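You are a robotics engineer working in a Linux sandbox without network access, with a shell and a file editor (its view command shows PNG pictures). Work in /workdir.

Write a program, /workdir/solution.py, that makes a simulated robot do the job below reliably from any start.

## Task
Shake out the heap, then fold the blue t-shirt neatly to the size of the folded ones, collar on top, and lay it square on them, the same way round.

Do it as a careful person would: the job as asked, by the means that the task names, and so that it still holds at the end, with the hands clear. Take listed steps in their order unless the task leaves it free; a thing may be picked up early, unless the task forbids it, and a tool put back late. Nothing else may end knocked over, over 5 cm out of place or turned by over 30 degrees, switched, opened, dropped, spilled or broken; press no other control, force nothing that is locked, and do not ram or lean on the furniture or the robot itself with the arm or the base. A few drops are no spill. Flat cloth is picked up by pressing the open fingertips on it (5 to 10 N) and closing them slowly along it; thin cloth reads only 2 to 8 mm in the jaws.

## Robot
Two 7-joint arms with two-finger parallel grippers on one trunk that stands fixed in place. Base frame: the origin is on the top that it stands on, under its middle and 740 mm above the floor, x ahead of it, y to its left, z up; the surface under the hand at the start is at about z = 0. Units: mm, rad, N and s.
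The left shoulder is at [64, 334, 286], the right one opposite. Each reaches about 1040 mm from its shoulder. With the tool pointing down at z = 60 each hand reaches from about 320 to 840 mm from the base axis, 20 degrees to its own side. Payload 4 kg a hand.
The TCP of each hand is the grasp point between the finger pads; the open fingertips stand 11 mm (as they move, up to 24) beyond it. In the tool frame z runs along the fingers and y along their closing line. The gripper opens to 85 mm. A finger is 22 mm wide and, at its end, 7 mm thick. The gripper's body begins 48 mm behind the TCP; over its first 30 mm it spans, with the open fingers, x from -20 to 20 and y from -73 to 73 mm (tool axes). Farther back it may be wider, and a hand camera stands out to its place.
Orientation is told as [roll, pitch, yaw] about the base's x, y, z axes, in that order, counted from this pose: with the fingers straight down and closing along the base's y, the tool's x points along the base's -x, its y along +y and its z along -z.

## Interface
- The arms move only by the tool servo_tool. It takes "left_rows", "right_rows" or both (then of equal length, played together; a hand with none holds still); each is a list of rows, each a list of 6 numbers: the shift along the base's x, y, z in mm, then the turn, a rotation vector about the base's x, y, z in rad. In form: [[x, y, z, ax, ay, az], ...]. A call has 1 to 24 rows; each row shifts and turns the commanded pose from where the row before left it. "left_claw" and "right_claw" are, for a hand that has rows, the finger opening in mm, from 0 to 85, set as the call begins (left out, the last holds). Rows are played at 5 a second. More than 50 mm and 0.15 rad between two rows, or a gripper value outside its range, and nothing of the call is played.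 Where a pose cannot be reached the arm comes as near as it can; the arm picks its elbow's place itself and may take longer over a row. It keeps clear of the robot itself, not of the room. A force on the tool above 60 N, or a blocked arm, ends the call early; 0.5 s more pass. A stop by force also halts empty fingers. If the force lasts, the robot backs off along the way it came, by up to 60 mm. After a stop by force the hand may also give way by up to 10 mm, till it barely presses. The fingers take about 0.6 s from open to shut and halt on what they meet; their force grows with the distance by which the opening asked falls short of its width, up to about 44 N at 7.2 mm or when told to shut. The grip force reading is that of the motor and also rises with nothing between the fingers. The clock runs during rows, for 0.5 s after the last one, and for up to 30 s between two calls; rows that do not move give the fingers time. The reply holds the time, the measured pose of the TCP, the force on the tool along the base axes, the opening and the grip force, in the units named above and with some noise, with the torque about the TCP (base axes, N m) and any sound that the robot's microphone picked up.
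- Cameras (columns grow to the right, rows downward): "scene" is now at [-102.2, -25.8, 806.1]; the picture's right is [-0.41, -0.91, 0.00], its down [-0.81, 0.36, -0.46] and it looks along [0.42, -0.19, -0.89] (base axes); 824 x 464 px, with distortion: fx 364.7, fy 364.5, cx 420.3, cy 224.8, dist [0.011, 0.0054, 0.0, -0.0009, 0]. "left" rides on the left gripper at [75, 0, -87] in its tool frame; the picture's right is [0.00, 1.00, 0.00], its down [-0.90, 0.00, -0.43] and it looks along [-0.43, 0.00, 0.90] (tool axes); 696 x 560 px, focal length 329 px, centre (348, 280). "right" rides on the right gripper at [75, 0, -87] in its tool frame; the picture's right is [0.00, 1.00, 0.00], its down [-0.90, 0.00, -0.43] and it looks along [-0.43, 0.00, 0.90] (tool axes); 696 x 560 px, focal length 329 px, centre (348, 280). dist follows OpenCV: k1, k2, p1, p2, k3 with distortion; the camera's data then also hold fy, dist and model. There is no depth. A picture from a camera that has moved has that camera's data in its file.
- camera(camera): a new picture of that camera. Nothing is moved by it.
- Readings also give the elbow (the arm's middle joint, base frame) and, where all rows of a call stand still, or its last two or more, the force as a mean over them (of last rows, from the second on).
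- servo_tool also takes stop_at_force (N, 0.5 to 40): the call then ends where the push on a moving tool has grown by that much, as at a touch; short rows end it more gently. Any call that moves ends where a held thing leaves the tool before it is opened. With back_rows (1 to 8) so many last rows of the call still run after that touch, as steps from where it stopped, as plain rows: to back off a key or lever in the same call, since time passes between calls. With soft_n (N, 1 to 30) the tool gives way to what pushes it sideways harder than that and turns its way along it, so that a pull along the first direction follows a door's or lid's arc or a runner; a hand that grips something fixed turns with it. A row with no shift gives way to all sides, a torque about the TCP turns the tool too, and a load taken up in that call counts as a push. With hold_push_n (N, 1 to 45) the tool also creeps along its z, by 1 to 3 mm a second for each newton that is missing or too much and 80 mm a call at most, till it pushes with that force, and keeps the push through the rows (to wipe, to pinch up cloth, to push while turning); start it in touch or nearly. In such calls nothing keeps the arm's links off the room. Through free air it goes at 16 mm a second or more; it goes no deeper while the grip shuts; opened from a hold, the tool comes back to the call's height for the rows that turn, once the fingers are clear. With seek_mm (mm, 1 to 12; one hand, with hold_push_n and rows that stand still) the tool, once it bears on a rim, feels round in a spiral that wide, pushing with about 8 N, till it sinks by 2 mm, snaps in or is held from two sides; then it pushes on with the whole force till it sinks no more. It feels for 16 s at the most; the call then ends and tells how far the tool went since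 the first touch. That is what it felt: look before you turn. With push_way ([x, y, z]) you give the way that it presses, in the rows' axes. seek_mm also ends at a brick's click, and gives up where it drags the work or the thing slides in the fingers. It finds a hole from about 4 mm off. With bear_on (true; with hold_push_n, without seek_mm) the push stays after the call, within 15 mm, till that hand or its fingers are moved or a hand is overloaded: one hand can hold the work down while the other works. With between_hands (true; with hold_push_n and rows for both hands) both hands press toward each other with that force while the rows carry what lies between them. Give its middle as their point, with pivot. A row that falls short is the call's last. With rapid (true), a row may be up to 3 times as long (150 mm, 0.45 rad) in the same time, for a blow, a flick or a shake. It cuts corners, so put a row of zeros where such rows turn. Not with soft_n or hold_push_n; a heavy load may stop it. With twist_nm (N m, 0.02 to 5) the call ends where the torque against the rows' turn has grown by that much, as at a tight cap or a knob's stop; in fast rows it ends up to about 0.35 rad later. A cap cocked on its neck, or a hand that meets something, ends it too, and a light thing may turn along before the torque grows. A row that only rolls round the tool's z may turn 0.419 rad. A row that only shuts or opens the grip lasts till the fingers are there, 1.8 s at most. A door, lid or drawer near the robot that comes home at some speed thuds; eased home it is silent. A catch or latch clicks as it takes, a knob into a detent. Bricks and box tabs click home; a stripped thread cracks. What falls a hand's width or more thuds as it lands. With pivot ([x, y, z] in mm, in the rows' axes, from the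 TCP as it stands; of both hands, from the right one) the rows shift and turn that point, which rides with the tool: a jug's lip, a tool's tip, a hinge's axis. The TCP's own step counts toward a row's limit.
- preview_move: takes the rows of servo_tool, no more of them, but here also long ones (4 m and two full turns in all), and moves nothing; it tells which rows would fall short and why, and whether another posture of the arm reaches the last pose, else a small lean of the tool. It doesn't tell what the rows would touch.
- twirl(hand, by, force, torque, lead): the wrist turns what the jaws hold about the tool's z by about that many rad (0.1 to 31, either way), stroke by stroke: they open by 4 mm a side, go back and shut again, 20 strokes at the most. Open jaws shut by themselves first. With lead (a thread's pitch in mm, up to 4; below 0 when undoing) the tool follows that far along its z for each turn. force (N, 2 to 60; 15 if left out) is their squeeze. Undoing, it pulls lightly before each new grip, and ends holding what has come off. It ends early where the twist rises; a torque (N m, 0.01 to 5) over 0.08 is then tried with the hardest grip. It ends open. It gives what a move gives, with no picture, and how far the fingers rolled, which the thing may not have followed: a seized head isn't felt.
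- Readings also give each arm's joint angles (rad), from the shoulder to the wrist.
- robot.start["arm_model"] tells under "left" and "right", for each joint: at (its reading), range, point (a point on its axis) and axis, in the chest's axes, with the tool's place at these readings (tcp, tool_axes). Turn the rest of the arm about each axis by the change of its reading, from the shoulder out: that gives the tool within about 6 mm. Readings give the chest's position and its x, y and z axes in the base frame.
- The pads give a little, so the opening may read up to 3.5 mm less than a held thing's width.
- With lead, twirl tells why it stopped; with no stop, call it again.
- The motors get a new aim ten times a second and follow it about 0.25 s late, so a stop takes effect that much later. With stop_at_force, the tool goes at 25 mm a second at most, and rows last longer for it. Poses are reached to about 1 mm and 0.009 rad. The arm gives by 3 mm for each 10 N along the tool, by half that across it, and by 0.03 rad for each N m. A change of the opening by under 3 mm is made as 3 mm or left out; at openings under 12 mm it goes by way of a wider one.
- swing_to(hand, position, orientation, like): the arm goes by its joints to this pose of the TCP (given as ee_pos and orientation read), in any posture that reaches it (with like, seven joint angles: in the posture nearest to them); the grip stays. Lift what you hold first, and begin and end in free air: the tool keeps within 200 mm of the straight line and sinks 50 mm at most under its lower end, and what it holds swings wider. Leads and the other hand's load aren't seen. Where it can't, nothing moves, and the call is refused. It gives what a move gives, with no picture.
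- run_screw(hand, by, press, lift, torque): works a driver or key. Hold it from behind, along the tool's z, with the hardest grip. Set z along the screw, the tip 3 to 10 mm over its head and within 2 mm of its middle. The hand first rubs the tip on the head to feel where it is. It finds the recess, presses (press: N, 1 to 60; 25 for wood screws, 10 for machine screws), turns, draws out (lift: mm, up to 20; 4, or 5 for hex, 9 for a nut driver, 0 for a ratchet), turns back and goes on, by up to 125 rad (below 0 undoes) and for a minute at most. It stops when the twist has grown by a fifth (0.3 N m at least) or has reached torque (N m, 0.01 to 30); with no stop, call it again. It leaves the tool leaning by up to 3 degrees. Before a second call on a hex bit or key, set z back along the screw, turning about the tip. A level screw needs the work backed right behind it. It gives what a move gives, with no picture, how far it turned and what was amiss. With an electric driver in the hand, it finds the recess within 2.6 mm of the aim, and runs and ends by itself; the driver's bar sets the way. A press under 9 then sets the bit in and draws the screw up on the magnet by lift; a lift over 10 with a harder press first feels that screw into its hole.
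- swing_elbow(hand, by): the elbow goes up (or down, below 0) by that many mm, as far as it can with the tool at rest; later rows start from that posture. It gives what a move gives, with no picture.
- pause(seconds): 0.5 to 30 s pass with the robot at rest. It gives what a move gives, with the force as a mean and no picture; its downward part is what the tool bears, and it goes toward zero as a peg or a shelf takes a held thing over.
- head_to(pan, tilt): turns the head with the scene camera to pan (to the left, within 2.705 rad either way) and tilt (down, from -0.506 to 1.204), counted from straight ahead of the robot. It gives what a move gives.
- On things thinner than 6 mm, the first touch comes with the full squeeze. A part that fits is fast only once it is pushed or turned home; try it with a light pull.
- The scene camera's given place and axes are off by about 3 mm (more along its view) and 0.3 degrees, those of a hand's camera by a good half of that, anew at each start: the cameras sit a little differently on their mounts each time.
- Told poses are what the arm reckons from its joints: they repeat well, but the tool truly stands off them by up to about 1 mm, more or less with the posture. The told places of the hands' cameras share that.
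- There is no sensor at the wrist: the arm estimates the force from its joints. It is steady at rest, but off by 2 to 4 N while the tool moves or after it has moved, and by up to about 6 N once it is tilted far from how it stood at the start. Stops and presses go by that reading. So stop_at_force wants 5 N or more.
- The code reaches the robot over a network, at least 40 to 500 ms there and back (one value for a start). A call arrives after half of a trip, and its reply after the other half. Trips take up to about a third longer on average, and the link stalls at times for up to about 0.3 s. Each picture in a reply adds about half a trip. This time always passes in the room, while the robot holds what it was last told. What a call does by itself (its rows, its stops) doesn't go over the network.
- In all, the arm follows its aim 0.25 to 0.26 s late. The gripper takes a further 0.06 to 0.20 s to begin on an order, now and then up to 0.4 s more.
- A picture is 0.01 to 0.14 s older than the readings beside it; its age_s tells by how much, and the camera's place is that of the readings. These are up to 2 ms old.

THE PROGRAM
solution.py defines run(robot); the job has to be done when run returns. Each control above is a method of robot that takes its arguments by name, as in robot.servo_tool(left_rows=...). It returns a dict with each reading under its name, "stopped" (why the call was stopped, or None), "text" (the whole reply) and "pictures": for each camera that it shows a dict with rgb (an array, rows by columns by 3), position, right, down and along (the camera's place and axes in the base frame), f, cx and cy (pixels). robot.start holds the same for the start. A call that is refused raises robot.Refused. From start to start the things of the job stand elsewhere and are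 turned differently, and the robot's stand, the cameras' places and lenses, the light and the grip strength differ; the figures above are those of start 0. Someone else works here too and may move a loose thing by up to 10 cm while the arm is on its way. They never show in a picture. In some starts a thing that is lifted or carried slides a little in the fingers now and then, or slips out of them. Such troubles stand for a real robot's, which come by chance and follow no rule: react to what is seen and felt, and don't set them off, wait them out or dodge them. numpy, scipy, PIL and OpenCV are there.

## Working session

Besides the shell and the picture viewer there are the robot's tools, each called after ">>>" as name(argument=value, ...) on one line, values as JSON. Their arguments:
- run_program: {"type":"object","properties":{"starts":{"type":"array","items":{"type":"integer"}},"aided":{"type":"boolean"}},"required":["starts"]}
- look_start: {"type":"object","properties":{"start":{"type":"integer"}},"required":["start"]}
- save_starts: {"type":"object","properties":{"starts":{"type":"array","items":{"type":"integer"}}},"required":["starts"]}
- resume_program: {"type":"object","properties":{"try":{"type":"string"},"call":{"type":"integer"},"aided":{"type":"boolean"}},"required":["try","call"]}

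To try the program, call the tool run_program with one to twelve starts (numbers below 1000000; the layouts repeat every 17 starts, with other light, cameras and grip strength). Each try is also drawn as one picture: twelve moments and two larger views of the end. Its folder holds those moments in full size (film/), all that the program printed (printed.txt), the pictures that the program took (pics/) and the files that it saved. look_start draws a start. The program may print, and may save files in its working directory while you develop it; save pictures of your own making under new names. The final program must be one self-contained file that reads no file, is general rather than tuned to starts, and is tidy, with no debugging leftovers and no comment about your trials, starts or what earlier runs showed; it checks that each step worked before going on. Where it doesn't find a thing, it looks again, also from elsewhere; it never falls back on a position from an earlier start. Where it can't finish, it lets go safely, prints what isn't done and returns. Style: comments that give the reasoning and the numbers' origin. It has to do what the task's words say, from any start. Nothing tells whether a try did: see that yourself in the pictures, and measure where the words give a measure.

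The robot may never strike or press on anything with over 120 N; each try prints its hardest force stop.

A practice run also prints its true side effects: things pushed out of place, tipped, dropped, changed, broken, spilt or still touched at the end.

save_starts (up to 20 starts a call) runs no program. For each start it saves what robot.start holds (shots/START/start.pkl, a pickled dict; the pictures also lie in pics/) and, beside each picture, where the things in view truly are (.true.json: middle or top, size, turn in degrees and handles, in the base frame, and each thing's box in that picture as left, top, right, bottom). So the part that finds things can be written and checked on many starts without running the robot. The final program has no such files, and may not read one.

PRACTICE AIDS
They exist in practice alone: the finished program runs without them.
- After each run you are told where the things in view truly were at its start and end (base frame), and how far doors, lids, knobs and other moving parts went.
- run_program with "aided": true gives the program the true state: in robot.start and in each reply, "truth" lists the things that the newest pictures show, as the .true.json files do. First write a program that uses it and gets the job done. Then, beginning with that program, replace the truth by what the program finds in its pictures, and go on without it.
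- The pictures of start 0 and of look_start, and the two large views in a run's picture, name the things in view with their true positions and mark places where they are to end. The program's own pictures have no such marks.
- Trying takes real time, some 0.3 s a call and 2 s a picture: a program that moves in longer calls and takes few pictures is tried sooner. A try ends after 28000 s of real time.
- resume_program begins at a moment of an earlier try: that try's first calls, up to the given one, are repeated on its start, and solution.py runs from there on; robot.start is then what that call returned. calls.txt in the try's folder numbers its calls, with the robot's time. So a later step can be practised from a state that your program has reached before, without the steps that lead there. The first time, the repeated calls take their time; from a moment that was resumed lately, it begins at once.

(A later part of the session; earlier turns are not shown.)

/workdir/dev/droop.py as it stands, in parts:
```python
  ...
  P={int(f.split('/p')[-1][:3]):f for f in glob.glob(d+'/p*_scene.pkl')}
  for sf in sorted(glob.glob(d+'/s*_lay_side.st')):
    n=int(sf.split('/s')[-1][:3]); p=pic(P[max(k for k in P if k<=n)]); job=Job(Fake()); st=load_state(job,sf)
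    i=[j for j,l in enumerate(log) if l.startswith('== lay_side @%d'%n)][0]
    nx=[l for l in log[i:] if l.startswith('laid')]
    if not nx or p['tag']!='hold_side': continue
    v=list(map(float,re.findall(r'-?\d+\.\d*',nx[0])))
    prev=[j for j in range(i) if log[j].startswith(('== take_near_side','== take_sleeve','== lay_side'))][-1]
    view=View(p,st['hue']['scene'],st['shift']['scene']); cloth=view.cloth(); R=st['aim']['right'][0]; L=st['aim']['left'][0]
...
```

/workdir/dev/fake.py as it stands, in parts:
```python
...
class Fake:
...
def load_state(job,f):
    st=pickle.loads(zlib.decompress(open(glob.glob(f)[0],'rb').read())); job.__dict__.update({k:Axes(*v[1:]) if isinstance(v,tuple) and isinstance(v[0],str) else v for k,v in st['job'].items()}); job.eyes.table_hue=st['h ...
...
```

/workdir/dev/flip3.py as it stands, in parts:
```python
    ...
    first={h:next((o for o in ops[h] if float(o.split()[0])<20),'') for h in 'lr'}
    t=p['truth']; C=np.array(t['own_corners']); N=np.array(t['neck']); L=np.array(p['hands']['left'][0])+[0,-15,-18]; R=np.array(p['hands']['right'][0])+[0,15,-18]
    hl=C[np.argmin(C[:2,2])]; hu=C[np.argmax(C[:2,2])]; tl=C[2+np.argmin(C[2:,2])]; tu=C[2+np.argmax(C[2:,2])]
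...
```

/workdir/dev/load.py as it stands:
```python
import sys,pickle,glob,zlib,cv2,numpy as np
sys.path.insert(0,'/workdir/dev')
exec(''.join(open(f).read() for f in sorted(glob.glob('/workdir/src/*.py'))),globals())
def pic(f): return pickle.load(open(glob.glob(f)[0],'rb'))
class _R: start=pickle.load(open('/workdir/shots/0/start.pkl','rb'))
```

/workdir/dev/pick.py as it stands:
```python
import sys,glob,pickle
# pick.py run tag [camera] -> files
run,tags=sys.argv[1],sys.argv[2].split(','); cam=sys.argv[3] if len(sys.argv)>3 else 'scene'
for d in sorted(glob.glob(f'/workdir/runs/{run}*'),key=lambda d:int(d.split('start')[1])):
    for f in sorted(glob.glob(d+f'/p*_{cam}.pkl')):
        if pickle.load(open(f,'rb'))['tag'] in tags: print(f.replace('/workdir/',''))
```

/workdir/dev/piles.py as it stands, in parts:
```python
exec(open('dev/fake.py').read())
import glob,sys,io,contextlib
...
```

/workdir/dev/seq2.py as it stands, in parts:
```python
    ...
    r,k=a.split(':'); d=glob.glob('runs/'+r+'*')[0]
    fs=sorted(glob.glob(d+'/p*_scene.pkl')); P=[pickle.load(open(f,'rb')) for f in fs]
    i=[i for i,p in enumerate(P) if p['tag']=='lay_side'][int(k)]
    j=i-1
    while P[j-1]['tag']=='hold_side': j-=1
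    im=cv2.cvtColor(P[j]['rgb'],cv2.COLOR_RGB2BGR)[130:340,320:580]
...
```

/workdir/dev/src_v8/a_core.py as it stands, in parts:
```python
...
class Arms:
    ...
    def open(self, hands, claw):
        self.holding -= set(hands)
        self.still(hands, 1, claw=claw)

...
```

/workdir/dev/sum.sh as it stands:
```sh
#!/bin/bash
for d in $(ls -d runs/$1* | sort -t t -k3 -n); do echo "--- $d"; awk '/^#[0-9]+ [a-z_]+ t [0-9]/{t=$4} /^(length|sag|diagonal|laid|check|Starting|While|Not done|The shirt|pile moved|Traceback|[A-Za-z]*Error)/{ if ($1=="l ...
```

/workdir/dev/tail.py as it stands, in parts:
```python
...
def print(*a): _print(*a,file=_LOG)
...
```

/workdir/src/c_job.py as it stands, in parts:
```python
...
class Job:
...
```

```bash
cd /workdir && cat > dev/hang.py <<'E'
exec(open('dev/fake.py').read())
import glob,re,sys
rows=[]
for d in sorted(sum((glob.glob('runs/'+r+'*') for r in sys.argv[1:]),[]),key=lambda d:(d[:8],int(d.split('start')[1]))):
  log=open(d+'/log.txt').read().split('\n')
  P={int(f.split('/p')[-1][:3]):f for f in glob.glob(d+'/p*_scene.pkl')}
  k=0
  for sf in sorted(glob.glob(d+'/s*_lay_side.st')):
    n=int(sf.split('/s')[-1][:3]); p=pic(P[max(k for k in P if k<=n)]); job=Job(Fake()); st=load_state(job,sf)
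    i=[j for j,l in enumerate(log) if l.startswith('== lay_side @%d'%n)][0]
    nx=[l for l in log[i:] if l.startswith('laid')]
    if not nx or p['tag']!='hold_side': continue
    v=list(map(float,re.findall(r'-?\d+\.\d*',nx[0])))
    prev=[j for j in range(i) if log[j].startswith(('== take_near_side','== take_sleeve','== lay_side'))][-1]
    k=0 if 'sleeve' in log[prev] else k+1
    R=st['aim']['right'][0]; L=st['aim']['left'][0]
    C=np.array(p['truth']['own_corners']); hem=C[:2][np.argsort(C[:2,2])]; sl=C[2:][np.argsort(C[2:,2])]
    op=[l for l in log[:i] if l.startswith('      l ') or l.startswith('      r ')][-2:]
    op=[float(l.split(' op ')[1].split()[0]) for l in op]
    f=lambda a:'%4.0f %4.0f %4.0f'%tuple(a)
    print('%s %d %s span %3.0f rise %3.0f op %.1f %.1f|hemlow %s|hemtop %s|N %s|tiplow %s|tiptop %s| ang %5.1f miss %2.0f %2.0f %2.0f uL %3.0f'%(d[5:].replace('_start',' '),k,'F' if v[3]>1500 else 'B',(L-R)[1],(L-R)[2],*op,f(hem[0]-R),f(hem[1]-R),f(np.array(p['truth']['neck'])-L),f(sl[0]-L),f(sl[1]-L),v[2],v[4],v[5],v[6],v[7]))
E
python3 dev/hang.py 029 033
```

```text
029 62 0 F span 350 rise  49 op 2.4 2.4|hemlow  -32   31 -199|hemtop  -14  -29    8|N  -18   44 -200|tiplow   39  -71 -443|tiptop   17  -43    1| ang  26.3 miss  4 72 29 uL 187
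029 62 1 B span 372 rise  49 op 2.4 2.9|hemlow    5  -15 -323|hemtop   -2  -12  -12|N   51   18 -237|tiplow   21  -48 -478|tiptop  -10    8  -28| ang  -0.5 miss  3 30 17 uL 196
029 62 2 F span 372 rise  49 op 4.1 1.9|hemlow  -35   11 -325|hemtop   -1   -3   -9|N  -38   25 -217|tiplow   49  -38 -466|tiptop   -3  -10  -16| ang  -6.0 miss  4 21  3 uL 163
029 62 3 B span 372 rise  49 op 2.9 2.4|hemlow  -48   23 -311|hemtop   -3  -10  -16|N   12   49 -235|tiplow   18  -46 -450|tiptop  -14  -27   -2| ang -15.3 miss 13 11  0 uL  97
029 62 4 F span 372 rise  49 op 2.9 3.1|hemlow  -14   -7 -310|hemtop   -8  -17  -13|N    9   62 -174|tiplow   30  -48 -417|tiptop  -38   -6  -48| ang  -3.7 miss  3 15 79 uL 178
029 62 5 B span 372 rise  49 op 3.6 2.4|hemlow  -22   40 -299|hemtop   -6    2  -36|N    1   72 -178|tiplow   59  -23 -404|tiptop  -27   -1  -46| ang -11.8 miss  2 24 49 uL 123
029 63 0 F span 350 rise  49 op 2.0 2.4|hemlow  -22    1 -210|hemtop   -4  -17   13|N  -27   31 -214|tiplow   30  -99 -459|tiptop  -44  -17   -8| ang  10.2 miss 10 44  0 uL 177
029 63 1 B span 397 rise  49 op 2.4 2.0|hemlow   37   13 -335|hemtop    2   -8  -11|N   36   42 -238|tiplow   -5  -36 -484|tiptop  -15    1  -11| ang   1.6 miss 10  2  0 uL 212
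029 64 0 B span 350 rise  49 op 2.4 2.9|hemlow  -18   41 -193|hemtop   -7  -26    9|N  -19   38 -214|tiplow   49  -85 -452|tiptop  -18  -39   16| ang  22.4 miss 19 81  0 uL 163
029 64 1 F span 372 rise  49 op 4.0 4.8|hemlow  -16  -36 -310|hemtop   -3   -8   -4|N   -7   58 -232|tiplow   23  -67 -481|tiptop   -9   -2  -34| ang   3.1 miss  2  9  9 uL 202
029 64 2 B span 372 rise  49 op 3.5 2.9|hemlow  -12   -2 -320|hemtop    0   -6   -5|N   -2   76 -232|tiplow   23  -43 -480|tiptop   -2  -11   -6| ang   0.1 miss  3  4  0 uL 196
029 65 0 F span 350 rise  49 op 1.9 1.9|hemlow  -26  -27 -268|hemtop  -10  -32   23|N  -19   46 -203|tiplow   44  -67 -458|tiptop  -28   -9  -20| ang   4.7 miss  3  8  0 uL 185
029 65 1 B span 372 rise  49 op 3.7 3.0|hemlow    9  -16 -303|hemtop   -3  -11    0|N   38   48 -225|tiplow   15  -47 -474|tiptop  -20    7  -26| ang   2.4 miss  2  9  3 uL 206
029 67 0 B span 350 rise  49 op 2.3 3.6|hemlow    0  -39 -269|hemtop   -6  -31    9|N  -40   57 -215|tiplow   29  -46 -470|tiptop  -28  -24   11| ang   1.9 miss  5  9  0 uL 170
029 67 1 F span 372 rise  49 op 2.7 2.3|hemlow  -21  -16 -329|hemtop    0    2   -1|N   46   32 -231|tiplow   -2  -43 -479|tiptop   -2   -3  -19| ang  -1.0 miss  2 24  2 uL 201
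029 67 2 B span 372 rise  49 op 3.6 3.6|hemlow    9  -11 -317|hemtop    0   -7   -4|N    6   65 -240|tiplow   36  -41 -480|tiptop  -18   -3  -24| ang   1.8 miss  4  9 14 uL 198
029 68 0 F span 350 rise  49 op 3.1 2.4|hemlow  -24  -43 -275|hemtop  -10  -30   31|N  -26   58 -203|tiplow   30  -54 -458|tiptop  -27  -25   -6| ang   3.2 miss  3  4  0 uL 179
029 68 1 B span 372 rise  49 op 1.9 1.9|hemlow  -21    8 -329|hemtop   -9    1  -17|N   38   25 -242|tiplow   12  -66 -475|tiptop  -33    0  -19| ang -11.4 miss 18 14  0 uL 139
029 68 2 F span 372 rise  49 op 4.1 4.3|hemlow  -29   34 -311|hemtop   -1   -5   -5|N  -19   55 -218|tiplow   12  -74 -452|tiptop    0  -18   -6| ang -14.7 miss 22  8  0 uL  93
029 68 3 B span 372 rise  49 op 4.1 3.6|hemlow    0  -14 -294|hemtop   -4  -13  -12|N   -5   65 -205|tiplow   53  -52 -436|tiptop   -8   -6  -54| ang  -0.9 miss  3 10 32 uL 170
029 69 0 B span 350 rise  49 op 2.0 2.9|hemlow   35  -31 -261|hemtop   -7  -32   13|N  -49   37 -220|tiplow   26  -58 -473|tiptop  -13  -44    9| ang   6.7 miss 11 29  0 uL 183
029 69 1 F span 372 rise  49 op 2.3 2.3|hemlow  -60   -3 -300|hemtop  -13   -4  -30|N   14   46 -236|tiplow   24  -91 -479|tiptop  -19  -15  -31| ang -11.6 miss 15  8  0 uL 107
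029 69 2 B span 372 rise  49 op 4.1 1.7|hemlow  -20   19 -325|hemtop   -1  -14  -12|N  -42   66 -226|tiplow   32  -19 -478|tiptop  -13  -16  -13| ang  -4.8 miss  3  8  0 uL 174
029 70 0 F span 350 rise  49 op 2.4 1.6|hemlow  -10  -59 -259|hemtop  -14  -41   32|N  -22   52 -213|tiplow   21  -67 -471|tiptop   16  -43    2| ang   5.1 miss  2  8  0 uL 183
029 70 1 B span 372 rise  49 op 2.4 2.8|hemlow   -4  -11 -326|hemtop   -1   -7   -9|N   47   32 -232|tiplow    3  -50 -472|tiptop  -12    0  -31| ang   0.1 miss  1  6  0 uL 202
029 72 0 F span 360 rise  49 op 3.6 2.5|hemlow  -21  -54 -256|hemtop   -7  -24   18|N  -41   41 -217|tiplow   11  -72 -470|tiptop  -23  -40   10| ang   9.1 miss  2  9  0 uL 192
029 72 1 B span 379 rise  49 op 2.0 2.5|hemlow   -9  -17 -337|hemtop   -1   -7   -9|N   28   37 -250|tiplow   18  -48 -493|tiptop  -21   13  -24| ang  -1.7 miss  3 27 38 uL 212
029 72 2 F span 372 rise  49 op 3.1 1.7|hemlow  -30   44 -333|hemtop  -11   10  -17|N  -37   54 -208|tiplow   40  -42 -452|tiptop   -5   -3  -37| ang  -7.1 miss  4 27  7 uL 162
029 72 3 B span 372 rise  49 op 2.8 2.5|hemlow  -40   -4 -279|hemtop   -7    2  -16|N   19   40 -232|tiplow    9  -57 -459|tiptop  -20  -11  -15| ang   2.2 miss  6 32  0 uL 172
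029 73 0 F span 350 rise  49 op 3.2 2.9|hemlow    3  -31 -194|hemtop  -11  -24   -1|N  -22   48 -200|tiplow   48  -77 -440|tiptop  -25  -48    5| ang  18.9 miss  8 79 22 uL 174
029 73 1 B span 372 rise  49 op 3.6 2.9|hemlow   47  -14 -307|hemtop   -4    4  -36|N   17   18 -231|tiplow   36 -108 -451|tiptop  -13   16  -33| ang  -1.6 miss  4 18 16 uL 161
029 73 2 F span 372 rise  49 op 4.0 4.0|hemlow   16    5 -316|hemtop    0    4   -7|N   53   40 -199|tiplow   11  -39 -442|tiptop  -10  -22  -35| ang  -5.7 miss  7 27 13 uL 163
029 73 3 B span 372 rise  49 op 2.9 2.0|hemlow  -48   27 -317|hemtop    2   -1  -28|N  -21   63 -230|tiplow   12  -48 -462|tiptop  -12  -30   -6| ang -17.4 miss 17  8  0 uL  90
029 73 4 F span 372 rise  49 op 3.6 2.9|hemlow  -34   14 -303|hemtop   -2  -12  -10|N   47   54 -184|tiplow   23  -50 -422|tiptop  -11   -1   -4| ang  -5.3 miss  5 15 36 uL 162
029 73 5 B span 372 rise  49 op 2.9 2.0|hemlow  -41   26 -311|hemtop   -4    3  -40|N    9   75 -224|tiplow   20  -43 -457|tiptop  -19  -29   -3| ang -20.5 miss 29 10  0 uL  68
033 74 0 B span 350 rise  49 op 3.6 2.4|hemlow    7  -45 -247|hemtop   -4  -29    0|N  -39   45 -213|tiplow   32  -53 -459|tiptop  -18  -51   11| ang   8.1 miss  3 19  0 uL 165
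033 74 1 F span 372 rise  49 op 2.0 3.6|hemlow   21  -37 -318|hemtop    0   -8  -11|N   39   30 -231|tiplow    9  -85 -478|tiptop  -30   -2  -30| ang  -0.3 miss  9 10 20 uL 188
033 75 0 B span 350 rise  49 op 2.3 3.0|hemlow    1  -26 -285|hemtop   -2   -8    3|N  -44   49 -216|tiplow   42  -26 -464|tiptop  -23  -39   11| ang   2.6 miss  2 21  4 uL 179
033 75 1 F span 372 rise  49 op 4.9 3.4|hemlow  -28  -10 -331|hemtop   -1   -1  -10|N   32   38 -227|tiplow    2  -61 -462|tiptop   -1  -18   -2| ang  -1.7 miss  2 10  0 uL 196
033 75 2 B span 372 rise  25 op 2.7 2.3|hemlow  -12  -20 -317|hemtop   -2  -16  -12|N   -4   61 -234|tiplow   44  -59 -471|tiptop  -33   -6  -13| ang   4.8 miss  2  6 22 uL 197
033 76 0 B span 350 rise  49 op 3.1 2.1|hemlow    0  -44 -263|hemtop   -8  -33   14|N  -45   52 -215|tiplow   45  -53 -460|tiptop    6  -48    8| ang   7.2 miss  2 20 12 uL 178
033 76 1 F span 372 rise   2 op 3.1 2.4|hemlow  -34  -45 -314|hemtop    0    0  -10|N    1   44 -228|tiplow   24 -111 -459|tiptop   -6  -23  -12| ang   7.5 miss  2  6 43 uL 190
033 76 2 B span 372 rise  49 op 3.1 3.5|hemlow   -3   42 -307|hemtop    0   -5  -12|N  -11   23 -239|tiplow    9  -81 -428|tiptop  -24    0  -60| ang  -6.6 miss  1 74 25 uL 138
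033 77 0 F span 350 rise  49 op 2.4 2.4|hemlow   21   61 -190|hemtop   -4  -10  -17|N    2   44 -211|tiplow   14  -89 -442|tiptop   24  -36    8| ang -16.7 miss 116 150  0 uL -18
033 77 0 B span 350 rise  49 op 2.0 2.8|hemlow  -17  -33 -232|hemtop   -7  -27   13|N  -35   44 -216|tiplow   44  -59 -461|tiptop  -15  -51   -2| ang  14.2 miss  5 32 12 uL 194
033 77 1 F span 372 rise  11 op 2.4 2.8|hemlow   22  -32 -305|hemtop   -2   -1    0|N   25   29 -235|tiplow   31 -120 -466|tiptop  -16   -8  -13| ang   6.6 miss  5  5 45 uL 197
033 77 2 B span 372 rise -10 op 3.2 3.2|hemlow  -24    0 -297|hemtop    1  -15  -12|N   -6    2 -242|tiplow   25 -105 -426|tiptop   -6   -5  -50| ang  -3.2 miss  7 39  0 uL 108
033 77 3 F span 372 rise  -7 op 5.2 4.3|hemlow    1  -37 -288|hemtop   -2   -5    8|N   11   37 -226|tiplow   44 -129 -440|tiptop    1  -21   -7| ang   8.5 miss  4  8 44 uL 183
033 78 0 F span 350 rise  49 op 2.4 2.4|hemlow   11  166 -217|hemtop    4  -21    1|N  -13   39 -218|tiplow   33  -92 -467|tiptop  -42  -18   10| ang  -4.2 miss 100 126  0 uL  44
033 78 0 B span 350 rise  49 op 2.7 2.7|hemlow   -2  -22 -264|hemtop    0  -16   -3|N  -27   61 -208|tiplow   42  -41 -463|tiptop  -16  -52   22| ang   0.9 miss  3 13 11 uL 175
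033 78 1 F span 387 rise -10 op 2.7 1.9|hemlow  -61  -25 -307|hemtop   -4   -5  -42|N   13   30 -243|tiplow   37 -137 -472|tiptop   -5   -4  -19| ang  -0.4 miss 14 16 25 uL 139
033 79 0 F span 350 rise  49 op 2.9 1.7|hemlow  -25    2 -218|hemtop   -8  -28   18|N  -26   46 -213|tiplow   19  -82 -463|tiptop  -21  -48   22| ang   9.0 miss 29 25  0 uL 155
033 79 1 B span 372 rise  49 op 2.3 2.3|hemlow   30  -16 -321|hemtop   -3  -16   -6|N   14   50 -239|tiplow   22  -48 -487|tiptop  -21    3  -17| ang  -0.0 miss  7 22  4 uL 208
033 79 2 F span 372 rise -10 op 4.9 4.3|hemlow  -37  -57 -310|hemtop   -1  -12  -11|N   -5   38 -234|tiplow   33 -117 -462|tiptop  -10  -24    1| ang   8.5 miss  2 10 52 uL 188
033 79 3 B span 386 rise  24 op 2.3 2.3|hemlow    0   -8 -314|hemtop   -7  -28  -11|N    5   57 -152|tiplow   31  -37 -413|tiptop  -22  -19  -98| ang  -5.0 miss  1  4  1 uL 142
033 80 0 F span 350 rise  49 op 3.6 2.0|hemlow  -37  -39 -271|hemtop   -9  -19   36|N  -18   56 -207|tiplow   36  -57 -458|tiptop   17  -52   17| ang   3.1 miss  3  8  0 uL 178
033 80 1 B span 379 rise  49 op 2.0 2.8|hemlow   25  -15 -309|hemtop   -3  -12  -12|N   50   23 -239|tiplow   21  -74 -482|tiptop  -27   12  -28| ang   2.1 miss  3 36 15 uL 208
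033 80 2 F span 372 rise -10 op 4.5 3.1|hemlow  -58  -30 -300|hemtop   -1   -6  -11|N   -1   48 -220|tiplow   44  -94 -436|tiptop    0  -21    1| ang   5.8 miss  6 12 50 uL 157
033 80 3 B span 372 rise  49 op 4.5 2.5|hemlow    0   28 -303|hemtop   -3   -9  -12|N  -40   23 -168|tiplow   37   17 -411|tiptop    8  -17  -38| ang  -7.9 miss  1 12 42 uL 138
033 81 0 B span 350 rise  49 op 2.9 3.2|hemlow  -38  -28 -271|hemtop   -6  -30    5|N  -37   52 -221|tiplow   20  -57 -478|tiptop   -5  -49   10| ang   2.3 miss  2  8  0 uL 181
033 81 1 F span 372 rise  49 op 3.2 2.5|hemlow  -14  -23 -324|hemtop    0   -5  -11|N    4   59 -236|tiplow   15  -56 -491|tiptop   -2  -22   -4| ang  -2.5 miss  7  6  0 uL 192
033 81 2 B span 372 rise   2 op 4.3 2.2|hemlow   15  -18 -308|hemtop   -2   -6   -2|N  -10   48 -241|tiplow   36  -85 -475|tiptop   -1  -20   -4| ang   7.1 miss  6 16 37 uL 186
033 81 3 F span 416 rise -10 op 3.6 2.9|hemlow  -36   -1 -302|hemtop   -5    1  -32|N   16   34 -158|tiplow   31  -89 -414|tiptop  -19  -25 -103| ang  -3.2 miss 10  7  0 uL 123
033 81 4 B span 385 rise -10 op 3.6 2.2|hemlow  -57  -18 -265|hemtop   -4  -10  -19|N   11   27 -240|tiplow   35 -140 -459|tiptop  -10  -26   -6| ang   0.3 miss 19 20  0 uL 117
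033 81 5 F span 404 rise -10 op 3.6 2.2|hemlow  -46    1 -285|hemtop    0   -2  -30|N    9   31 -139|tiplow   43  -80 -394|tiptop  -14  -15  -92| ang  -7.3 miss 13 12 14 uL  98
033 82 0 F span 350 rise  49 op 2.7 2.1|hemlow  -47  -14 -264|hemtop  -11  -33   27|N  -17   52 -207|tiplow   36  -67 -461|tiptop  -26  -29   -7| ang   3.6 miss 14  6  0 uL 183
033 82 1 B span 372 rise  49 op 2.7 3.3|hemlow   17  -15 -309|hemtop   -2   -9   -9|N   44   48 -229|tiplow   -4  -49 -480|tiptop   -6   -4  -39| ang   0.3 miss  4  7  0 uL 200
033 83 0 F span 350 rise  49 op 2.9 3.2|hemlow  -18  -60 -270|hemtop   -9  -32   19|N  -30   55 -206|tiplow   19  -51 -462|tiptop  -35  -38    2| ang   5.8 miss  3  9  2 uL 184
033 83 1 B span 380 rise  49 op 1.9 4.5|hemlow   22  -16 -325|hemtop   -1  -10   -9|N   45    3 -238|tiplow    9  -70 -475|tiptop  -23   11  -26| ang   0.7 miss  2 38 34 uL 207
033 83 2 F span 372 rise -10 op 4.5 2.9|hemlow  -24  -30 -305|hemtop   -4    4  -14|N   -8   34 -221|tiplow   37 -126 -432|tiptop    0   -8  -20| ang   5.8 miss  3 10  5 uL 159
033 84 0 B span 350 rise  49 op 3.2 2.3|hemlow    6  -42 -259|hemtop   -9  -37   20|N  -50   34 -214|tiplow   38  -52 -457|tiptop   -5  -47   20| ang   7.7 miss  2 19 12 uL 180
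033 84 1 F span 372 rise   6 op 4.1 2.3|hemlow  -31  -38 -309|hemtop   -2    3   -9|N   29   47 -219|tiplow   23  -95 -454|tiptop    0  -26  -10| ang  -0.8 miss  5 13 15 uL 148
033 84 2 B span 395 rise  49 op 2.0 2.3|hemlow   35   36 -329|hemtop    1   -5  -10|N    1   63 -175|tiplow   20  -52 -407|tiptop  -13  -12  -98| ang  -7.0 miss  4 11 38 uL 133
```

```bash
cd /workdir && python3 dev/hang.py 027 028 | grep -v ' 0 [FB] '; diff <(sed -n '/def take_near_side/,/def turn_over/p' dev/src_v6/c_job.py) <(sed -n '/def take_near_side/,/def turn_over/p' src/c_job.py); ls dev
```

```text
027 34 1 B span 366 rise  36 op 2.3 3.6|hemlow   25   -1 -313|hemtop    0  -10  -12|N   19   60 -189|tiplow   35  -38 -437|tiptop  -35   10  -52| ang   1.9 miss  5 37 18 uL 176
027 34 2 F span 366 rise  45 op 3.2 3.6|hemlow  -51   -3 -290|hemtop    1    6  -24|N   42   46 -211|tiplow   42  -55 -459|tiptop  -11    2  -46| ang  -5.9 miss  6 49  4 uL 148
027 34 3 B span 366 rise   2 op 2.3 2.3|hemlow   18   20 -318|hemtop   -1  -15  -10|N    3   32 -119|tiplow   18  -49 -360|tiptop  -38  -16 -114| ang  -5.8 miss  4 34 56 uL 110
027 34 4 F span 366 rise  15 op 4.4 3.6|hemlow  -27   -7 -288|hemtop    2    2  -34|N   22   23 -171|tiplow   54  -45 -410|tiptop   -5  -27  -41| ang  -8.9 miss  7 36 58 uL 106
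027 35 1 F span 366 rise  53 op 3.6 2.3|hemlow   10  -31 -330|hemtop   -6  -19  -16|N   32   52 -212|tiplow    7  -38 -470|tiptop  -11    4  -47| ang  -1.2 miss  3  6  3 uL 190
027 35 2 B span 366 rise  40 op 2.7 2.7|hemlow   10  -25 -318|hemtop   -2  -29   -7|N    0   65 -215|tiplow   43  -36 -466|tiptop   -8   -5  -59| ang  -0.9 miss  2  6 17 uL 189
027 36 1 B span 366 rise  35 op 2.7 2.0|hemlow  -12   11 -318|hemtop   -5   -5  -26|N  -14   48 -203|tiplow   44  -20 -451|tiptop  -33    2  -52| ang  -9.8 miss  5 13  0 uL 137
027 36 2 F span 366 rise  51 op 3.6 3.6|hemlow    9   -8 -293|hemtop    0   -9  -11|N   27   55 -186|tiplow   35  -26 -451|tiptop  -40   -1  -72| ang  -8.9 miss 12 23  7 uL 142
027 36 3 B span 366 rise  40 op 2.4 2.7|hemlow  -15    8 -292|hemtop   -2   -7  -57|N    6   68 -192|tiplow   37  -27 -448|tiptop  -33   10  -56| ang  -8.7 miss  2 15 24 uL 146
027 36 4 F span 366 rise  33 op 3.2 2.7|hemlow  -41   -9 -264|hemtop   -2   -8  -33|N   -9   56 -170|tiplow   35  -41 -431|tiptop  -10   -7  -77| ang  -5.9 miss 12 11  0 uL 126
027 36 1 B span 366 rise  23 op 4.8 2.7|hemlow    9    4 -278|hemtop    8   -4  -17|N   28   58 -139|tiplow   34    4 -303|tiptop  -28  -37  -93| ang  -8.8 miss  3 20 83 uL 105
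027 36 2 B span 366 rise  23 op 4.8 2.4|hemlow   -3    2 -282|hemtop    0   -4  -22|N   29   57 -139|tiplow   37  -12 -363|tiptop  -32  -37  -94| ang  -9.8 miss  4 17 82 uL  93
027 36 3 B span 366 rise  23 op 4.8 2.4|hemlow   -4    2 -282|hemtop    2   -4  -25|N   19   64 -139|tiplow   29   -9 -370|tiptop  -28  -39  -94| ang  -6.8 miss  7 26 81 uL  80
027 36 4 F span 366 rise -19 op 4.8 3.6|hemlow   22   19 -272|hemtop    4   -6  -48|N   38   52  -91|tiplow   47   -9 -319|tiptop  -34  -14 -106| ang -12.0 miss  4 33 54 uL  49
027 38 1 B span 366 rise  31 op 3.2 2.4|hemlow    9    8 -313|hemtop   -1   -3  -19|N    1   60 -194|tiplow   34  -25 -440|tiptop  -41   -6  -59| ang  -8.2 miss  8 20  7 uL 140
027 38 2 F span 366 rise  46 op 4.0 3.5|hemlow  -17  -33 -276|hemtop   -2  -12  -13|N  -10   51 -184|tiplow   50  -48 -443|tiptop   -9  -12  -44| ang  -2.0 miss  3 10 37 uL 162
027 38 3 B span 366 rise  10 op 3.5 2.4|hemlow    1   -2 -296|hemtop   -2   -2  -44|N   36   52 -182|tiplow   37  -68 -401|tiptop  -37   -8  -38| ang  -4.9 miss  2 35 52 uL 150
027 38 4 F span 366 rise -14 op 3.5 3.2|hemlow   15  -14 -286|hemtop   -1   -5  -46|N   -9   22 -139|tiplow   69  -67 -327|tiptop  -35  -29  -67| ang  -2.0 miss  3 50 84 uL 129
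027 39 1 B span 366 rise  -6 op 3.5 3.8|hemlow   25  -27 -322|hemtop   -2   -9  -13|N   14   49 -162|tiplow   31  -48 -414|tiptop  -24    5  -79| ang   2.9 miss  7 17 25 uL 153
027 39 2 F span 366 rise  57 op 3.5 2.9|hemlow  -64    6 -291|hemtop   -3   -5  -22|N   24   59 -229|tiplow   26  -49 -480|tiptop  -11  -13  -22| ang  -5.2 miss  7 14  0 uL 158
027 39 3 B span 366 rise  52 op 2.6 1.9|hemlow   16   10 -306|hemtop    0  -14  -10|N   10   70 -167|tiplow   39    2 -431|tiptop  -26   10  -92| ang  -7.5 miss  5 13 24 uL 155
027 40 1 F span 366 rise  29 op 1.9 1.9|hemlow    7  -35 -332|hemtop    1   -3  -11|N   31   58 -205|tiplow   24  -52 -467|tiptop  -34   15  -44| ang  -0.5 miss  5 12 34 uL 195
027 40 2 B span 366 rise  35 op 3.2 2.9|hemlow   -6   -4 -317|hemtop   -2  -26  -11|N  -16   52 -212|tiplow   35  -37 -461|tiptop    1  -37  -15| ang  -2.1 miss  3  4 18 uL 171
027 41 1 B span 366 rise  32 op 4.5 2.4|hemlow   16   -3 -305|hemtop   -3  -16  -14|N   30   60 -153|tiplow    9  -12 -426|tiptop  -26    5 -108| ang   0.0 miss  6 28 23 uL 149
027 41 2 F span 366 rise  70 op 2.1 3.6|hemlow  -34   -9 -292|hemtop   -3  -10  -14|N   50   44 -204|tiplow   24  -65 -458|tiptop  -19   10  -37| ang  -3.4 miss  6  6 20 uL 185
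027 41 3 B span 366 rise  41 op 2.4 2.1|hemlow   -4   16 -296|hemtop   -1  -14  -11|N  -42   28 -195|tiplow   46  -13 -443|tiptop  -13  -32  -44| ang  -9.0 miss 12 19  9 uL 134
027 42 1 F span 366 rise  42 op 1.9 2.9|hemlow   40  -25 -321|hemtop    1   -1  -11|N   51   34 -220|tiplow   11  -74 -466|tiptop  -31    9  -47| ang   4.4 miss  2 42 38 uL 209
027 42 2 B span 366 rise   2 op 4.5 1.9|hemlow   -9    8 -313|hemtop   -7   -1  -38|N  -27   35 -181|tiplow   60  -29 -419|tiptop  -21    1  -70| ang  -8.5 miss  4 41 39 uL 120
027 42 3 F span 366 rise   9 op 3.8 1.6|hemlow  -19    7 -284|hemtop  -10    3 -100|N   37   24 -129|tiplow   41  -61 -379|tiptop  -17    9  -84| ang -14.6 miss 10 38 66 uL  78
027 42 4 B span 366 rise   7 op 3.2 1.9|hemlow   -2   -6 -243|hemtop   -3  -26  -54|N  -26   45 -132|tiplow   69  -31 -350|tiptop    2  -41  -79| ang  -5.7 miss  4 27 82 uL 108
027 43 1 B span 366 rise  55 op 2.3 2.0|hemlow   13   13 -331|hemtop   -1   -3  -21|N   -8   62 -227|tiplow   50  -14 -469|tiptop  -11  -10  -42| ang  -7.2 miss  8 19  0 uL 164
027 43 2 F span 366 rise  43 op 3.3 2.6|hemlow   -1   -8 -303|hemtop    2   -3   -9|N   32   59 -182|tiplow   38  -58 -433|tiptop  -13    5  -51| ang  -3.9 miss  3 18 27 uL 159
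027 43 3 B span 366 rise  -5 op 4.0 1.7|hemlow   -2  -11 -304|hemtop   -6   -4  -51|N   -2   62 -168|tiplow   46  -42 -397|tiptop    2  -35  -99| ang  -8.1 miss 13 15 31 uL 120
027 43 4 F span 366 rise  40 op 2.3 3.6|hemlow   -8   -9 -274|hemtop    4   -2  -32|N   43   33 -212|tiplow   44  -93 -447|tiptop  -17    5  -44| ang  -3.1 miss  3 19 14 uL 155
027 44 1 B span 366 rise  45 op 3.6 2.4|hemlow   -4  -12 -312|hemtop   -8  -25  -11|N  -14   58 -210|tiplow   27  -36 -462|tiptop  -34   -4  -38| ang  -6.8 miss  7 15  0 uL 150
027 45 1 B span 366 rise  24 op 2.5 3.2|hemlow   21  -36 -321|hemtop   -3  -11    3|N   36   38 -217|tiplow   16  -71 -463|tiptop  -38   -7  -32| ang   5.6 miss  6 17 47 uL 199
027 45 2 B span 366 rise  24 op 2.5 3.2|hemlow   -3  -35 -322|hemtop   -3  -11    4|N   38   36 -215|tiplow   11  -69 -464|tiptop  -37  -18  -31| ang   4.5 miss  6 30 18 uL 173
027 45 3 F span 366 rise  46 op 4.7 4.0|hemlow  -38   15 -301|hemtop    2   -4  -12|N  -26   53 -191|tiplow   32  -27 -442|tiptop   -3  -46   -5| ang  -8.9 miss  7 15 17 uL 134
027 45 4 B span 366 rise  34 op 2.9 3.6|hemlow  -10   -5 -301|hemtop    1  -15  -10|N    0   64 -157|tiplow   43  -12 -414|tiptop  -24  -11 -117| ang  -7.4 miss  5 10  9 uL 132
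028 46 1 B span 383 rise  49 op 2.2 3.3|hemlow   -1  -33 -311|hemtop   -2  -12  -11|N    9   21 -278|tiplow   26  -86 -502|tiptop    0   15   -1| ang   4.3 miss  3  7 30 uL 213
028 47 1 F span 380 rise  49 op 2.3 2.3|hemlow   11    4 -328|hemtop   -2   -8   -3|N   49   27 -195|tiplow   21  -54 -442|tiptop  -11   -3  -44| ang  -4.7 miss  2 16 21 uL 178
028 47 2 B span 371 rise  49 op 2.7 4.2|hemlow   18   -4 -298|hemtop   -2  -20  -11|N   16   59 -190|tiplow   48  -41 -428|tiptop  -31   -8  -75| ang  -3.2 miss  5  7 60 uL 150
028 47 3 B span 371 rise  49 op 2.7 4.2|hemlow   15   -4 -295|hemtop   -3  -21   -9|N    6   59 -189|tiplow   45  -37 -428|tiptop  -28   -7  -76| ang  -0.9 miss  3  7 21 uL 156
028 48 1 B span 387 rise  49 op 2.3 3.4|hemlow  -11  -12 -313|hemtop   -2   -6    3|N   29   22 -241|tiplow   24  -76 -478|tiptop  -28    3  -29| ang  -4.2 miss  6 17  0 uL 174
028 48 2 F span 375 rise  49 op 2.7 2.7|hemlow    8   -6 -310|hemtop   -1   -4   -4|N    6   67 -183|tiplow   40  -23 -446|tiptop  -20   -3  -64| ang  -5.2 miss  4  8  0 uL 165
028 48 3 B span 391 rise  49 op 3.4 1.9|hemlow  -45   31 -308|hemtop   -5    3  -39|N  -24   64 -211|tiplow   29  -33 -464|tiptop  -30   -1  -36| ang -15.7 miss  9 11  0 uL 109
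028 48 4 F span 388 rise  49 op 2.7 2.3|hemlow  -14   27 -294|hemtop   -6   -3  -26|N  -22   55 -120|tiplow   50    7 -390|tiptop  -20   -7 -110| ang -11.5 miss  5 11 41 uL 113
028 48 5 B span 379 rise  49 op 3.0 3.0|hemlow  -29   29 -282|hemtop   -3   -4  -40|N  -37   34 -191|tiplow   65  -32 -430|tiptop  -15   13  -64| ang -18.3 miss  6 16 13 uL  88
028 50 1 F span 375 rise  49 op 3.2 2.1|hemlow  -13   28 -319|hemtop   -5    5  -26|N   19   59 -173|tiplow   21  -42 -428|tiptop  -13  -20  -63| ang -16.1 miss 17 16  6 uL 106
028 50 2 B span 391 rise  49 op 4.0 2.1|hemlow   11   32 -286|hemtop    0   -6   -7|N  -26   64 -130|tiplow   49   11 -385|tiptop  -25  -31 -125| ang -12.1 miss  3  9 51 uL  98
028 50 3 B span 391 rise  49 op 4.0 1.5|hemlow   66   86 -335|hemtop    0   -6   -8|N  -16   68 -132|tiplow   47    8 -381|tiptop  -35  -24 -126| ang -13.7 miss 25 17  0 uL  81
028 51 1 B span 393 rise  49 op 3.7 2.0|hemlow  -37   11 -322|hemtop   -9    1  -14|N   24   34 -248|tiplow    2  -69 -492|tiptop   -4    3  -18| ang  -5.0 miss  8 16  0 uL 165
028 51 2 F span 394 rise  49 op 2.4 2.0|hemlow   -8   27 -312|hemtop    0   -7  -21|N   -6   59 -185|tiplow   38  -27 -450|tiptop  -27    5  -62| ang -11.7 miss  7 12  0 uL 140
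028 51 3 B span 397 rise  49 op 2.7 1.7|hemlow  -54   41 -299|hemtop   -7    9  -49|N  -17   53 -178|tiplow   32  -22 -433|tiptop  -36   -3  -70| ang -19.6 miss  7 12 15 uL  85
028 53 1 B span 399 rise  49 op 2.7 2.4|hemlow  -12    1 -329|hemtop    0   -1   -8|N   -6   50 -232|tiplow   32  -64 -478|tiptop  -12    1  -37| ang  -1.9 miss  3  7  1 uL 201
028 54 1 B span 387 rise  49 op 3.8 2.4|hemlow   12  -12 -324|hemtop   -2  -17  -10|N    9   34 -258|tiplow    8  -98 -491|tiptop   -2    1   -8| ang   0.5 miss  2 11  0 uL 197
028 55 1 B span 392 rise  49 op 3.0 4.4|hemlow    1   -9 -318|hemtop   -2   -6  -10|N   21   43 -228|tiplow   13  -56 -476|tiptop  -21    5  -35| ang   0.7 miss  2  7  5 uL 197
028 58 1 F span 389 rise  49 op 2.3 4.3|hemlow  -17  -24 -324|hemtop    0   -8  -12|N   27   45 -237|tiplow    3  -84 -486|tiptop  -27   -5  -11| ang   1.7 miss  2 11  3 uL 204
028 58 2 B span 382 rise  49 op 2.0 3.9|hemlow   13  -11 -310|hemtop    0  -15  -12|N   22   61 -205|tiplow   42  -42 -457|tiptop  -30   -3  -48| ang  -1.9 miss  2  4  0 uL 171
028 59 1 F span 381 rise  49 op 2.1 4.0|hemlow  -12  -37 -319|hemtop   -4   -4  -19|N   13   52 -248|tiplow    5  -80 -493|tiptop  -16   21  -27| ang   4.5 miss  1  4  8 uL 206
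028 59 2 B span 377 rise  49 op 2.7 3.6|hemlow    7  -18 -309|hemtop  -10   -4  -17|N  -10   57 -227|tiplow   40  -39 -479|tiptop  -11  -23  -28| ang   2.1 miss  1  5  0 uL 193
028 61 1 F span 363 rise  49 op 2.3 2.3|hemlow  -26  -20 -323|hemtop   -3  -21  -18|N  -41   47 -216|tiplow   41  -38 -473|tiptop  -30   10  -14| ang  -0.0 miss  6  6  4 uL 191
5,6c5,6
<         sleeve = (v < 230) if at_tip else (np.abs(v - SLEEVE_GRIP[1]) < 3)
<         spots = {'left': corner(shirt, sleeve & (X > 135), -axes.u - 0.3 * axes.v, 14 if at_tip else 11),
---
>         sleeve = (v < 230) & (X > 135)
>         spots = {'left': corner(shirt, sleeve, -axes.u - 0.3 * axes.v, 14),
7a8,10
>         if not at_tip:
>             from_tip = np.linalg.norm(PLAN - corner(shirt, v < 230, -axes.u, 3), axis=2)
>             spots['left'] = corner(shirt, sleeve & (np.abs(from_tip - 44) < 3), -axes.v, 11)
b.sh
base.py
build.py
crop.py
droop.py
dry.py
e1.py
e2.py
e3.py
e4.py
e5.py
e6.py
e7.py
e8.py
e9.py
expo.py
f1.py
f2.py
fake.py
flare.py
flip2.py
flip3.py
flips.py
geo.py
hang.py
hangs.py
kin.py
load.py
pick.py
piles.py
res.sh
sag.py
seq.py
seq2.py
show.py
src_v1
src_v2
src_v3
src_v4
src_v5
src_v6
src_v7
src_v8
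stages.txt
sum.sh
tail.py
top.py
var.py
x1.py
x2.py
x3.py
x4.py
x5.py
x6.py
x7.py
xlib.py
```

```bash
cd /workdir && sed -n '/# Laying flat/,/def laid/p' dev/src_v6/c_job.py; sed -n '/def lay_flat/,/def open_out/p' dev/src_v6/c_job.py; sed -n '/# Laying flat/,/def lay_side/p' dev/src_v7/c_job.py; grep -h "^sag" runs/028*/log.txt | awk '{printf "%s@%d ",$2,$3}'; echo; grep -h "^sag" runs/029*/log.txt | awk '{printf "%s@%d ",$2,$3}'
```

```text
    # Laying flat

    def sag(self):
        """How far the held edge hangs under the line between the hands."""
        view, (left, right) = self.eyes.scene(*AT_HANGING), map(self.arms.place, HANDS)
        cloth, plumb = view.cloth(), np.outer(np.arange(120), -UP)
        return np.median([np.argmax(view.sample(cloth, left + k * (right - left) + plumb, 0) > 0.5) for k in (0.5, 0.6, 0.7)])

    def hold_side(self, span):
        """Holds the shirt up by sleeve and hem, spreads the hands till it is taut and shakes it. Gives the span."""
        arms, rise = self.arms, {h: GRIP[h] - GRIP['right'] for h in HANDS}

        def spread():
            return {h: [([400, -335 + (h == 'left') * span, 500 + rise[h]], inward(h, 40))] for h in HANDS}
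        arms.move({h: [([400, arms.place(h)[1], 330 + rise[h]], inward(h, 30))] + path for h, path in spread().items()})
        for _ in range(2):
            sag = self.sag()
            print('sag', sag, span)  # dbg
            if sag < 8:
                break
            span += min(6 + 8 * sag ** 2 / (3 * span), 22)
            arms.move(spread())
        arms.shake(60)
        print('sag', self.sag(), span, 'shaken')  # dbg
        return span

    def lay_side(self, span, brush=False):
        collar = min(Y[self.pile].min() - 10, self.right + LENGTH + 45)
        foot = np.clip(self.far - 360, 165, 200)
        stations = [(150, -28), (160, 30), (300, 45), (300, -28)] * brush
        stations += [(90, -28), (105, 10), (foot, 40), (foot + 155, 190)]
        nearest, ahead = {'left': 90, 'right': 195}, {'left': 0.04, 'right': 0.075}
        places = {}
        for h in HANDS:
            drop = GRIP[h] + OUTLINE[:, 0].max()
            places[h] = np.array([(max(x, nearest[h]), collar - SLEEVE_GRIP[1], drop - down)
                                  for x, down in stations + [(foot + drop - 46, drop - 16)]])
        offset = ((places['left'] - places['right']) ** 2).sum(1)
        places['right'][:, 1] -= np.sqrt(span ** 2 + (GRIP['left'] - GRIP['right']) ** 2 - offset)
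        self.arms.move({h: [(p, inward(h, 15 + p[2] / 20, ahead[h] * p[2] - 10)) for p in places[h]] for h in HANDS})
        return self.laid(Axes([foot + 230, collar - 15], 0))

    def laid(self, guess):
    def lay_flat(self):
        """Lays the shirt and turns it over until it lies flat on its front. Gives its frame, or None."""
        span = 355.0
        for turns in range(6):
            for brush in (False, True):
                span = self.hold_side(span)
                axes, (side, collar, sleeve), front = self.lay_side(span, brush)
                usable = turns and not front and max(side, collar) < 20
                if not usable or sleeve < 45:
                    break
            if side > 45 or collar > 100:
                break
            if usable:
                axes, (side, collar, sleeve), _ = self.pull_straight(axes)
                if max(side, collar) < 11 + turns and sleeve < 45:
                    return axes
            if self.arms.last['time_s'] > PATIENCE: break  # dbg
            span = self.turn_over(axes)
        self.hold_side(span)
        return None

    def open_out(self):
    # Laying flat

    def sag(self):
        """How far the held edge hangs under the line between the hands."""
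        view, (left, right) = self.eyes.scene(*AT_HANGING), map(self.arms.place, HANDS)
        cloth, plumb = view.cloth(), np.outer(np.arange(120), -UP)
        return np.median([np.argmax(view.sample(cloth, left + k * (right - left) + plumb, 0) > 0.5) for k in (0.5, 0.6, 0.7)])

    def hold_side(self, span):
        """Holds the shirt up by sleeve and hem, spreads the hands till it is taut and shakes it. Gives the span."""
        arms, rise = self.arms, {h: GRIP[h] - GRIP['right'] for h in HANDS}

        def spread():
            return {h: [([400, -335 + (h == 'left') * span, 500 + rise[h]], inward(h, 40))] for h in HANDS}
        arms.move({h: [([400, arms.place(h)[1], 330 + rise[h]], inward(h, 30))] + path for h, path in spread().items()})
        for _ in range(2):
            sag = self.sag()
            print('sag', sag, span)  # dbg
            if sag < 15:
                break
            span += min(5 + 8 * sag ** 2 / (3 * span), 22)
            arms.move(spread())
        arms.shake(60)
        print('sag', self.sag(), span, 'shaken')  # dbg
        return span

    def lay_side(self, span, brush=False):
6.0@355 6.0@355 26.0@363 18.0@374 16.0@383 0.0@355 0.0@355 16.0@366 8.0@373 3.0@380 0.0@370 0.0@370 0.0@370 0.0@370 0.0@355 0.0@355 14.0@372 10.0@380 5.0@386 6.0@375 6.0@375 9.0@384 6.0@390 8.0@390 18.0@372 12.0@381 7.0@388 4.0@378 6.0@378 5.0@378 5.0@378 0.0@355 0.0@355 0.0@375 0.0@375 30.0@371 10.0@384 0.0@390 7.0@390 7.0@390 9.0@390 1.0@397 1.0@397 0.0@355 0.0@355 15.0@378 9.0@386 7.0@393 33.0@372 14.0@386 4.0@393 21.0@381 8.0@390 3.0@396 0.0@355 0.0@355 15.0@384 11.0@392 8.0@399 0.0@355 0.0@355 16.0@371 13.0@379 11.0@386 0.0@355 0.0@355 13.0@378 8.0@385 6.0@392 0.0@355 0.0@355 14.0@374 12.0@381 10.0@388 13.0@374 5.0@381 5.0@381 0.0@355 0.0@355 12.0@373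 3.0@380 12.0@380 7.0@376 7.0@376 0.0@355 0.0@355 0.0@363 0.0@363 0.0@363 0.0@363 
0.0@350 0.0@350 6.0@372 6.0@372 1.0@372 1.0@372 0.0@372 0.0@372 5.0@372 6.0@372 0.0@372 0.0@372 0.0@372 0.0@372 1.0@350 0.0@350 39.0@372 23.0@387 18.0@396 0.0@350 0.0@350 5.0@372 7.0@372 8.0@372 8.0@372 0.0@350 0.0@350 5.0@372 6.0@372 0.0@350 0.0@350 11.0@372 10.0@372 10.0@372 12.0@372 0.0@350 0.0@350 13.0@372 13.0@372 0.0@372 0.0@372 0.0@372 0.0@372 10.0@350 1.0@350 3.0@372 3.0@372 12.0@372 12.0@372 0.0@350 0.0@350 6.0@372 7.0@372 26.0@350 11.0@360 10.0@360 15.0@372 11.0@378 12.0@378 0.0@372 0.0@372 0.0@372 0.0@372 0.0@372 0.0@372 0.0@350 0.0@350 0.0@372 0.0@372 0.0@372 0.0@372 0.0@372 0.0@372 0.0@372 0.0@372 3.0@372 3.0@372 4.0@372 6.0@372 
```

```bash
cd /workdir && dev/res.sh 033_start75 033_start79 033_start82; grep -h "^pile\|^outline\|^   near\|^   far\|^check" runs/033_start{75,79,82}/log.txt | cut -c1-160
```

```text
pile [328.3 306.5] -12.528808593749986 214.63949584960938 241.4171905517578 35.0 0.9991904308458107 [ -8.1 154.5] 8872.0
outline v 6.0 488.0 
   near [-76. -82. -87. -91. -93. -95. -96. -98. -98. -98. -98. -99. -97. -97. -97. -96. -92. -90. -88. -86. -85. -81.] 
   far  [88. 90. 89. 91. 91. 91. 92. 94. 94. 94. 94. 93. 91. 89. 85. 82. 82. 80. 80. 80. 79. 81.]
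outline v -1.0 221.0 
   near [ -84.  -88.  -94.  -96. -100. -102. -102. -104. -106. -104.] 
   far  [76. 80. 84. 86. 88. 92. 92. 94. 96. 96.]
pile [328.3 307.1] -11.88865661621096 214.74871826171875 242.7489471435547 34.0 0.9991406486691498 [ -9.4 155.4] 8892.0
check over [ 7.8 -2.   5.3 -1.2] print off [ -8.4 -28.3] 8548.0
pile [349.9 305. ] -5.194427490234384 215.67254638671875 242.30650329589844 34.0 0.9990428913812223 [ -8.6 155.1] 8840.0
outline v 9.0 488.0 
   near [ -91.  -96.  -99. -100. -101. -102. -103. -100. -103. -104. -106. -105. -103. -105. -102. -101. -100.  -97.  -94.  -93.  -90.  -87.] 
   far  [81. 86. 89. 92. 95. 94. 95. 94. 95. 92. 91. 86. 79. 78. 79. 76. 71. 68. 65. 60. 60. 62.]
outline v -11.0 229.0 
   near [-86. -89. -89. -90. -88. -90. -89. -85. -87. -90.] 
   far  [ 88.  92.  96.  99. 101. 105. 108. 110. 111. 113.]
pile [350.3 305.5] -5.079605102539092 213.97207641601562 240.992431640625 36.0 0.9991275039049184 [ -9.3 154.3] 8780.0
check over [17.3  8.6  2.7  7.9] print off [ -5.7 -18.3] 8076.0
pile [334. 269.] -1.4033418597069752e-14 210.0 244.0 38.0 0.9993250841317568 [-13.4 156.6] 8664.0
outline v 11.0 485.0 
   near [-76. -82. -84. -88. -90. -89. -89. -91. -91. -93. -93. -95. -97. -97. -95. -93. -93. -89. -87. -82. -78. -72.] 
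   far  [ 88.  90.  92.  94.  96.  99.  99. 101.  99.  97.  93.  87.  83.  81.  77.  75.  73.  73.  71.  68.  70.  68.]
outline v -15.0 239.0 
   near [ -75.  -76.  -79.  -82.  -87.  -95.  -98. -101. -102. -103. -101.] 
   far  [87. 90. 91. 92. 93. 94. 94. 93. 94. 93. 94.]
pile [334.5 267.7] -1.5074310302734517 211.77015686035156 242.44512939453125 37.0 0.9993351147966166 [-11.  155.8] 8652.0
check over [-0.8 -3.5 10.9  2.8] print off [  1.9 -32.3] 8344.0
```

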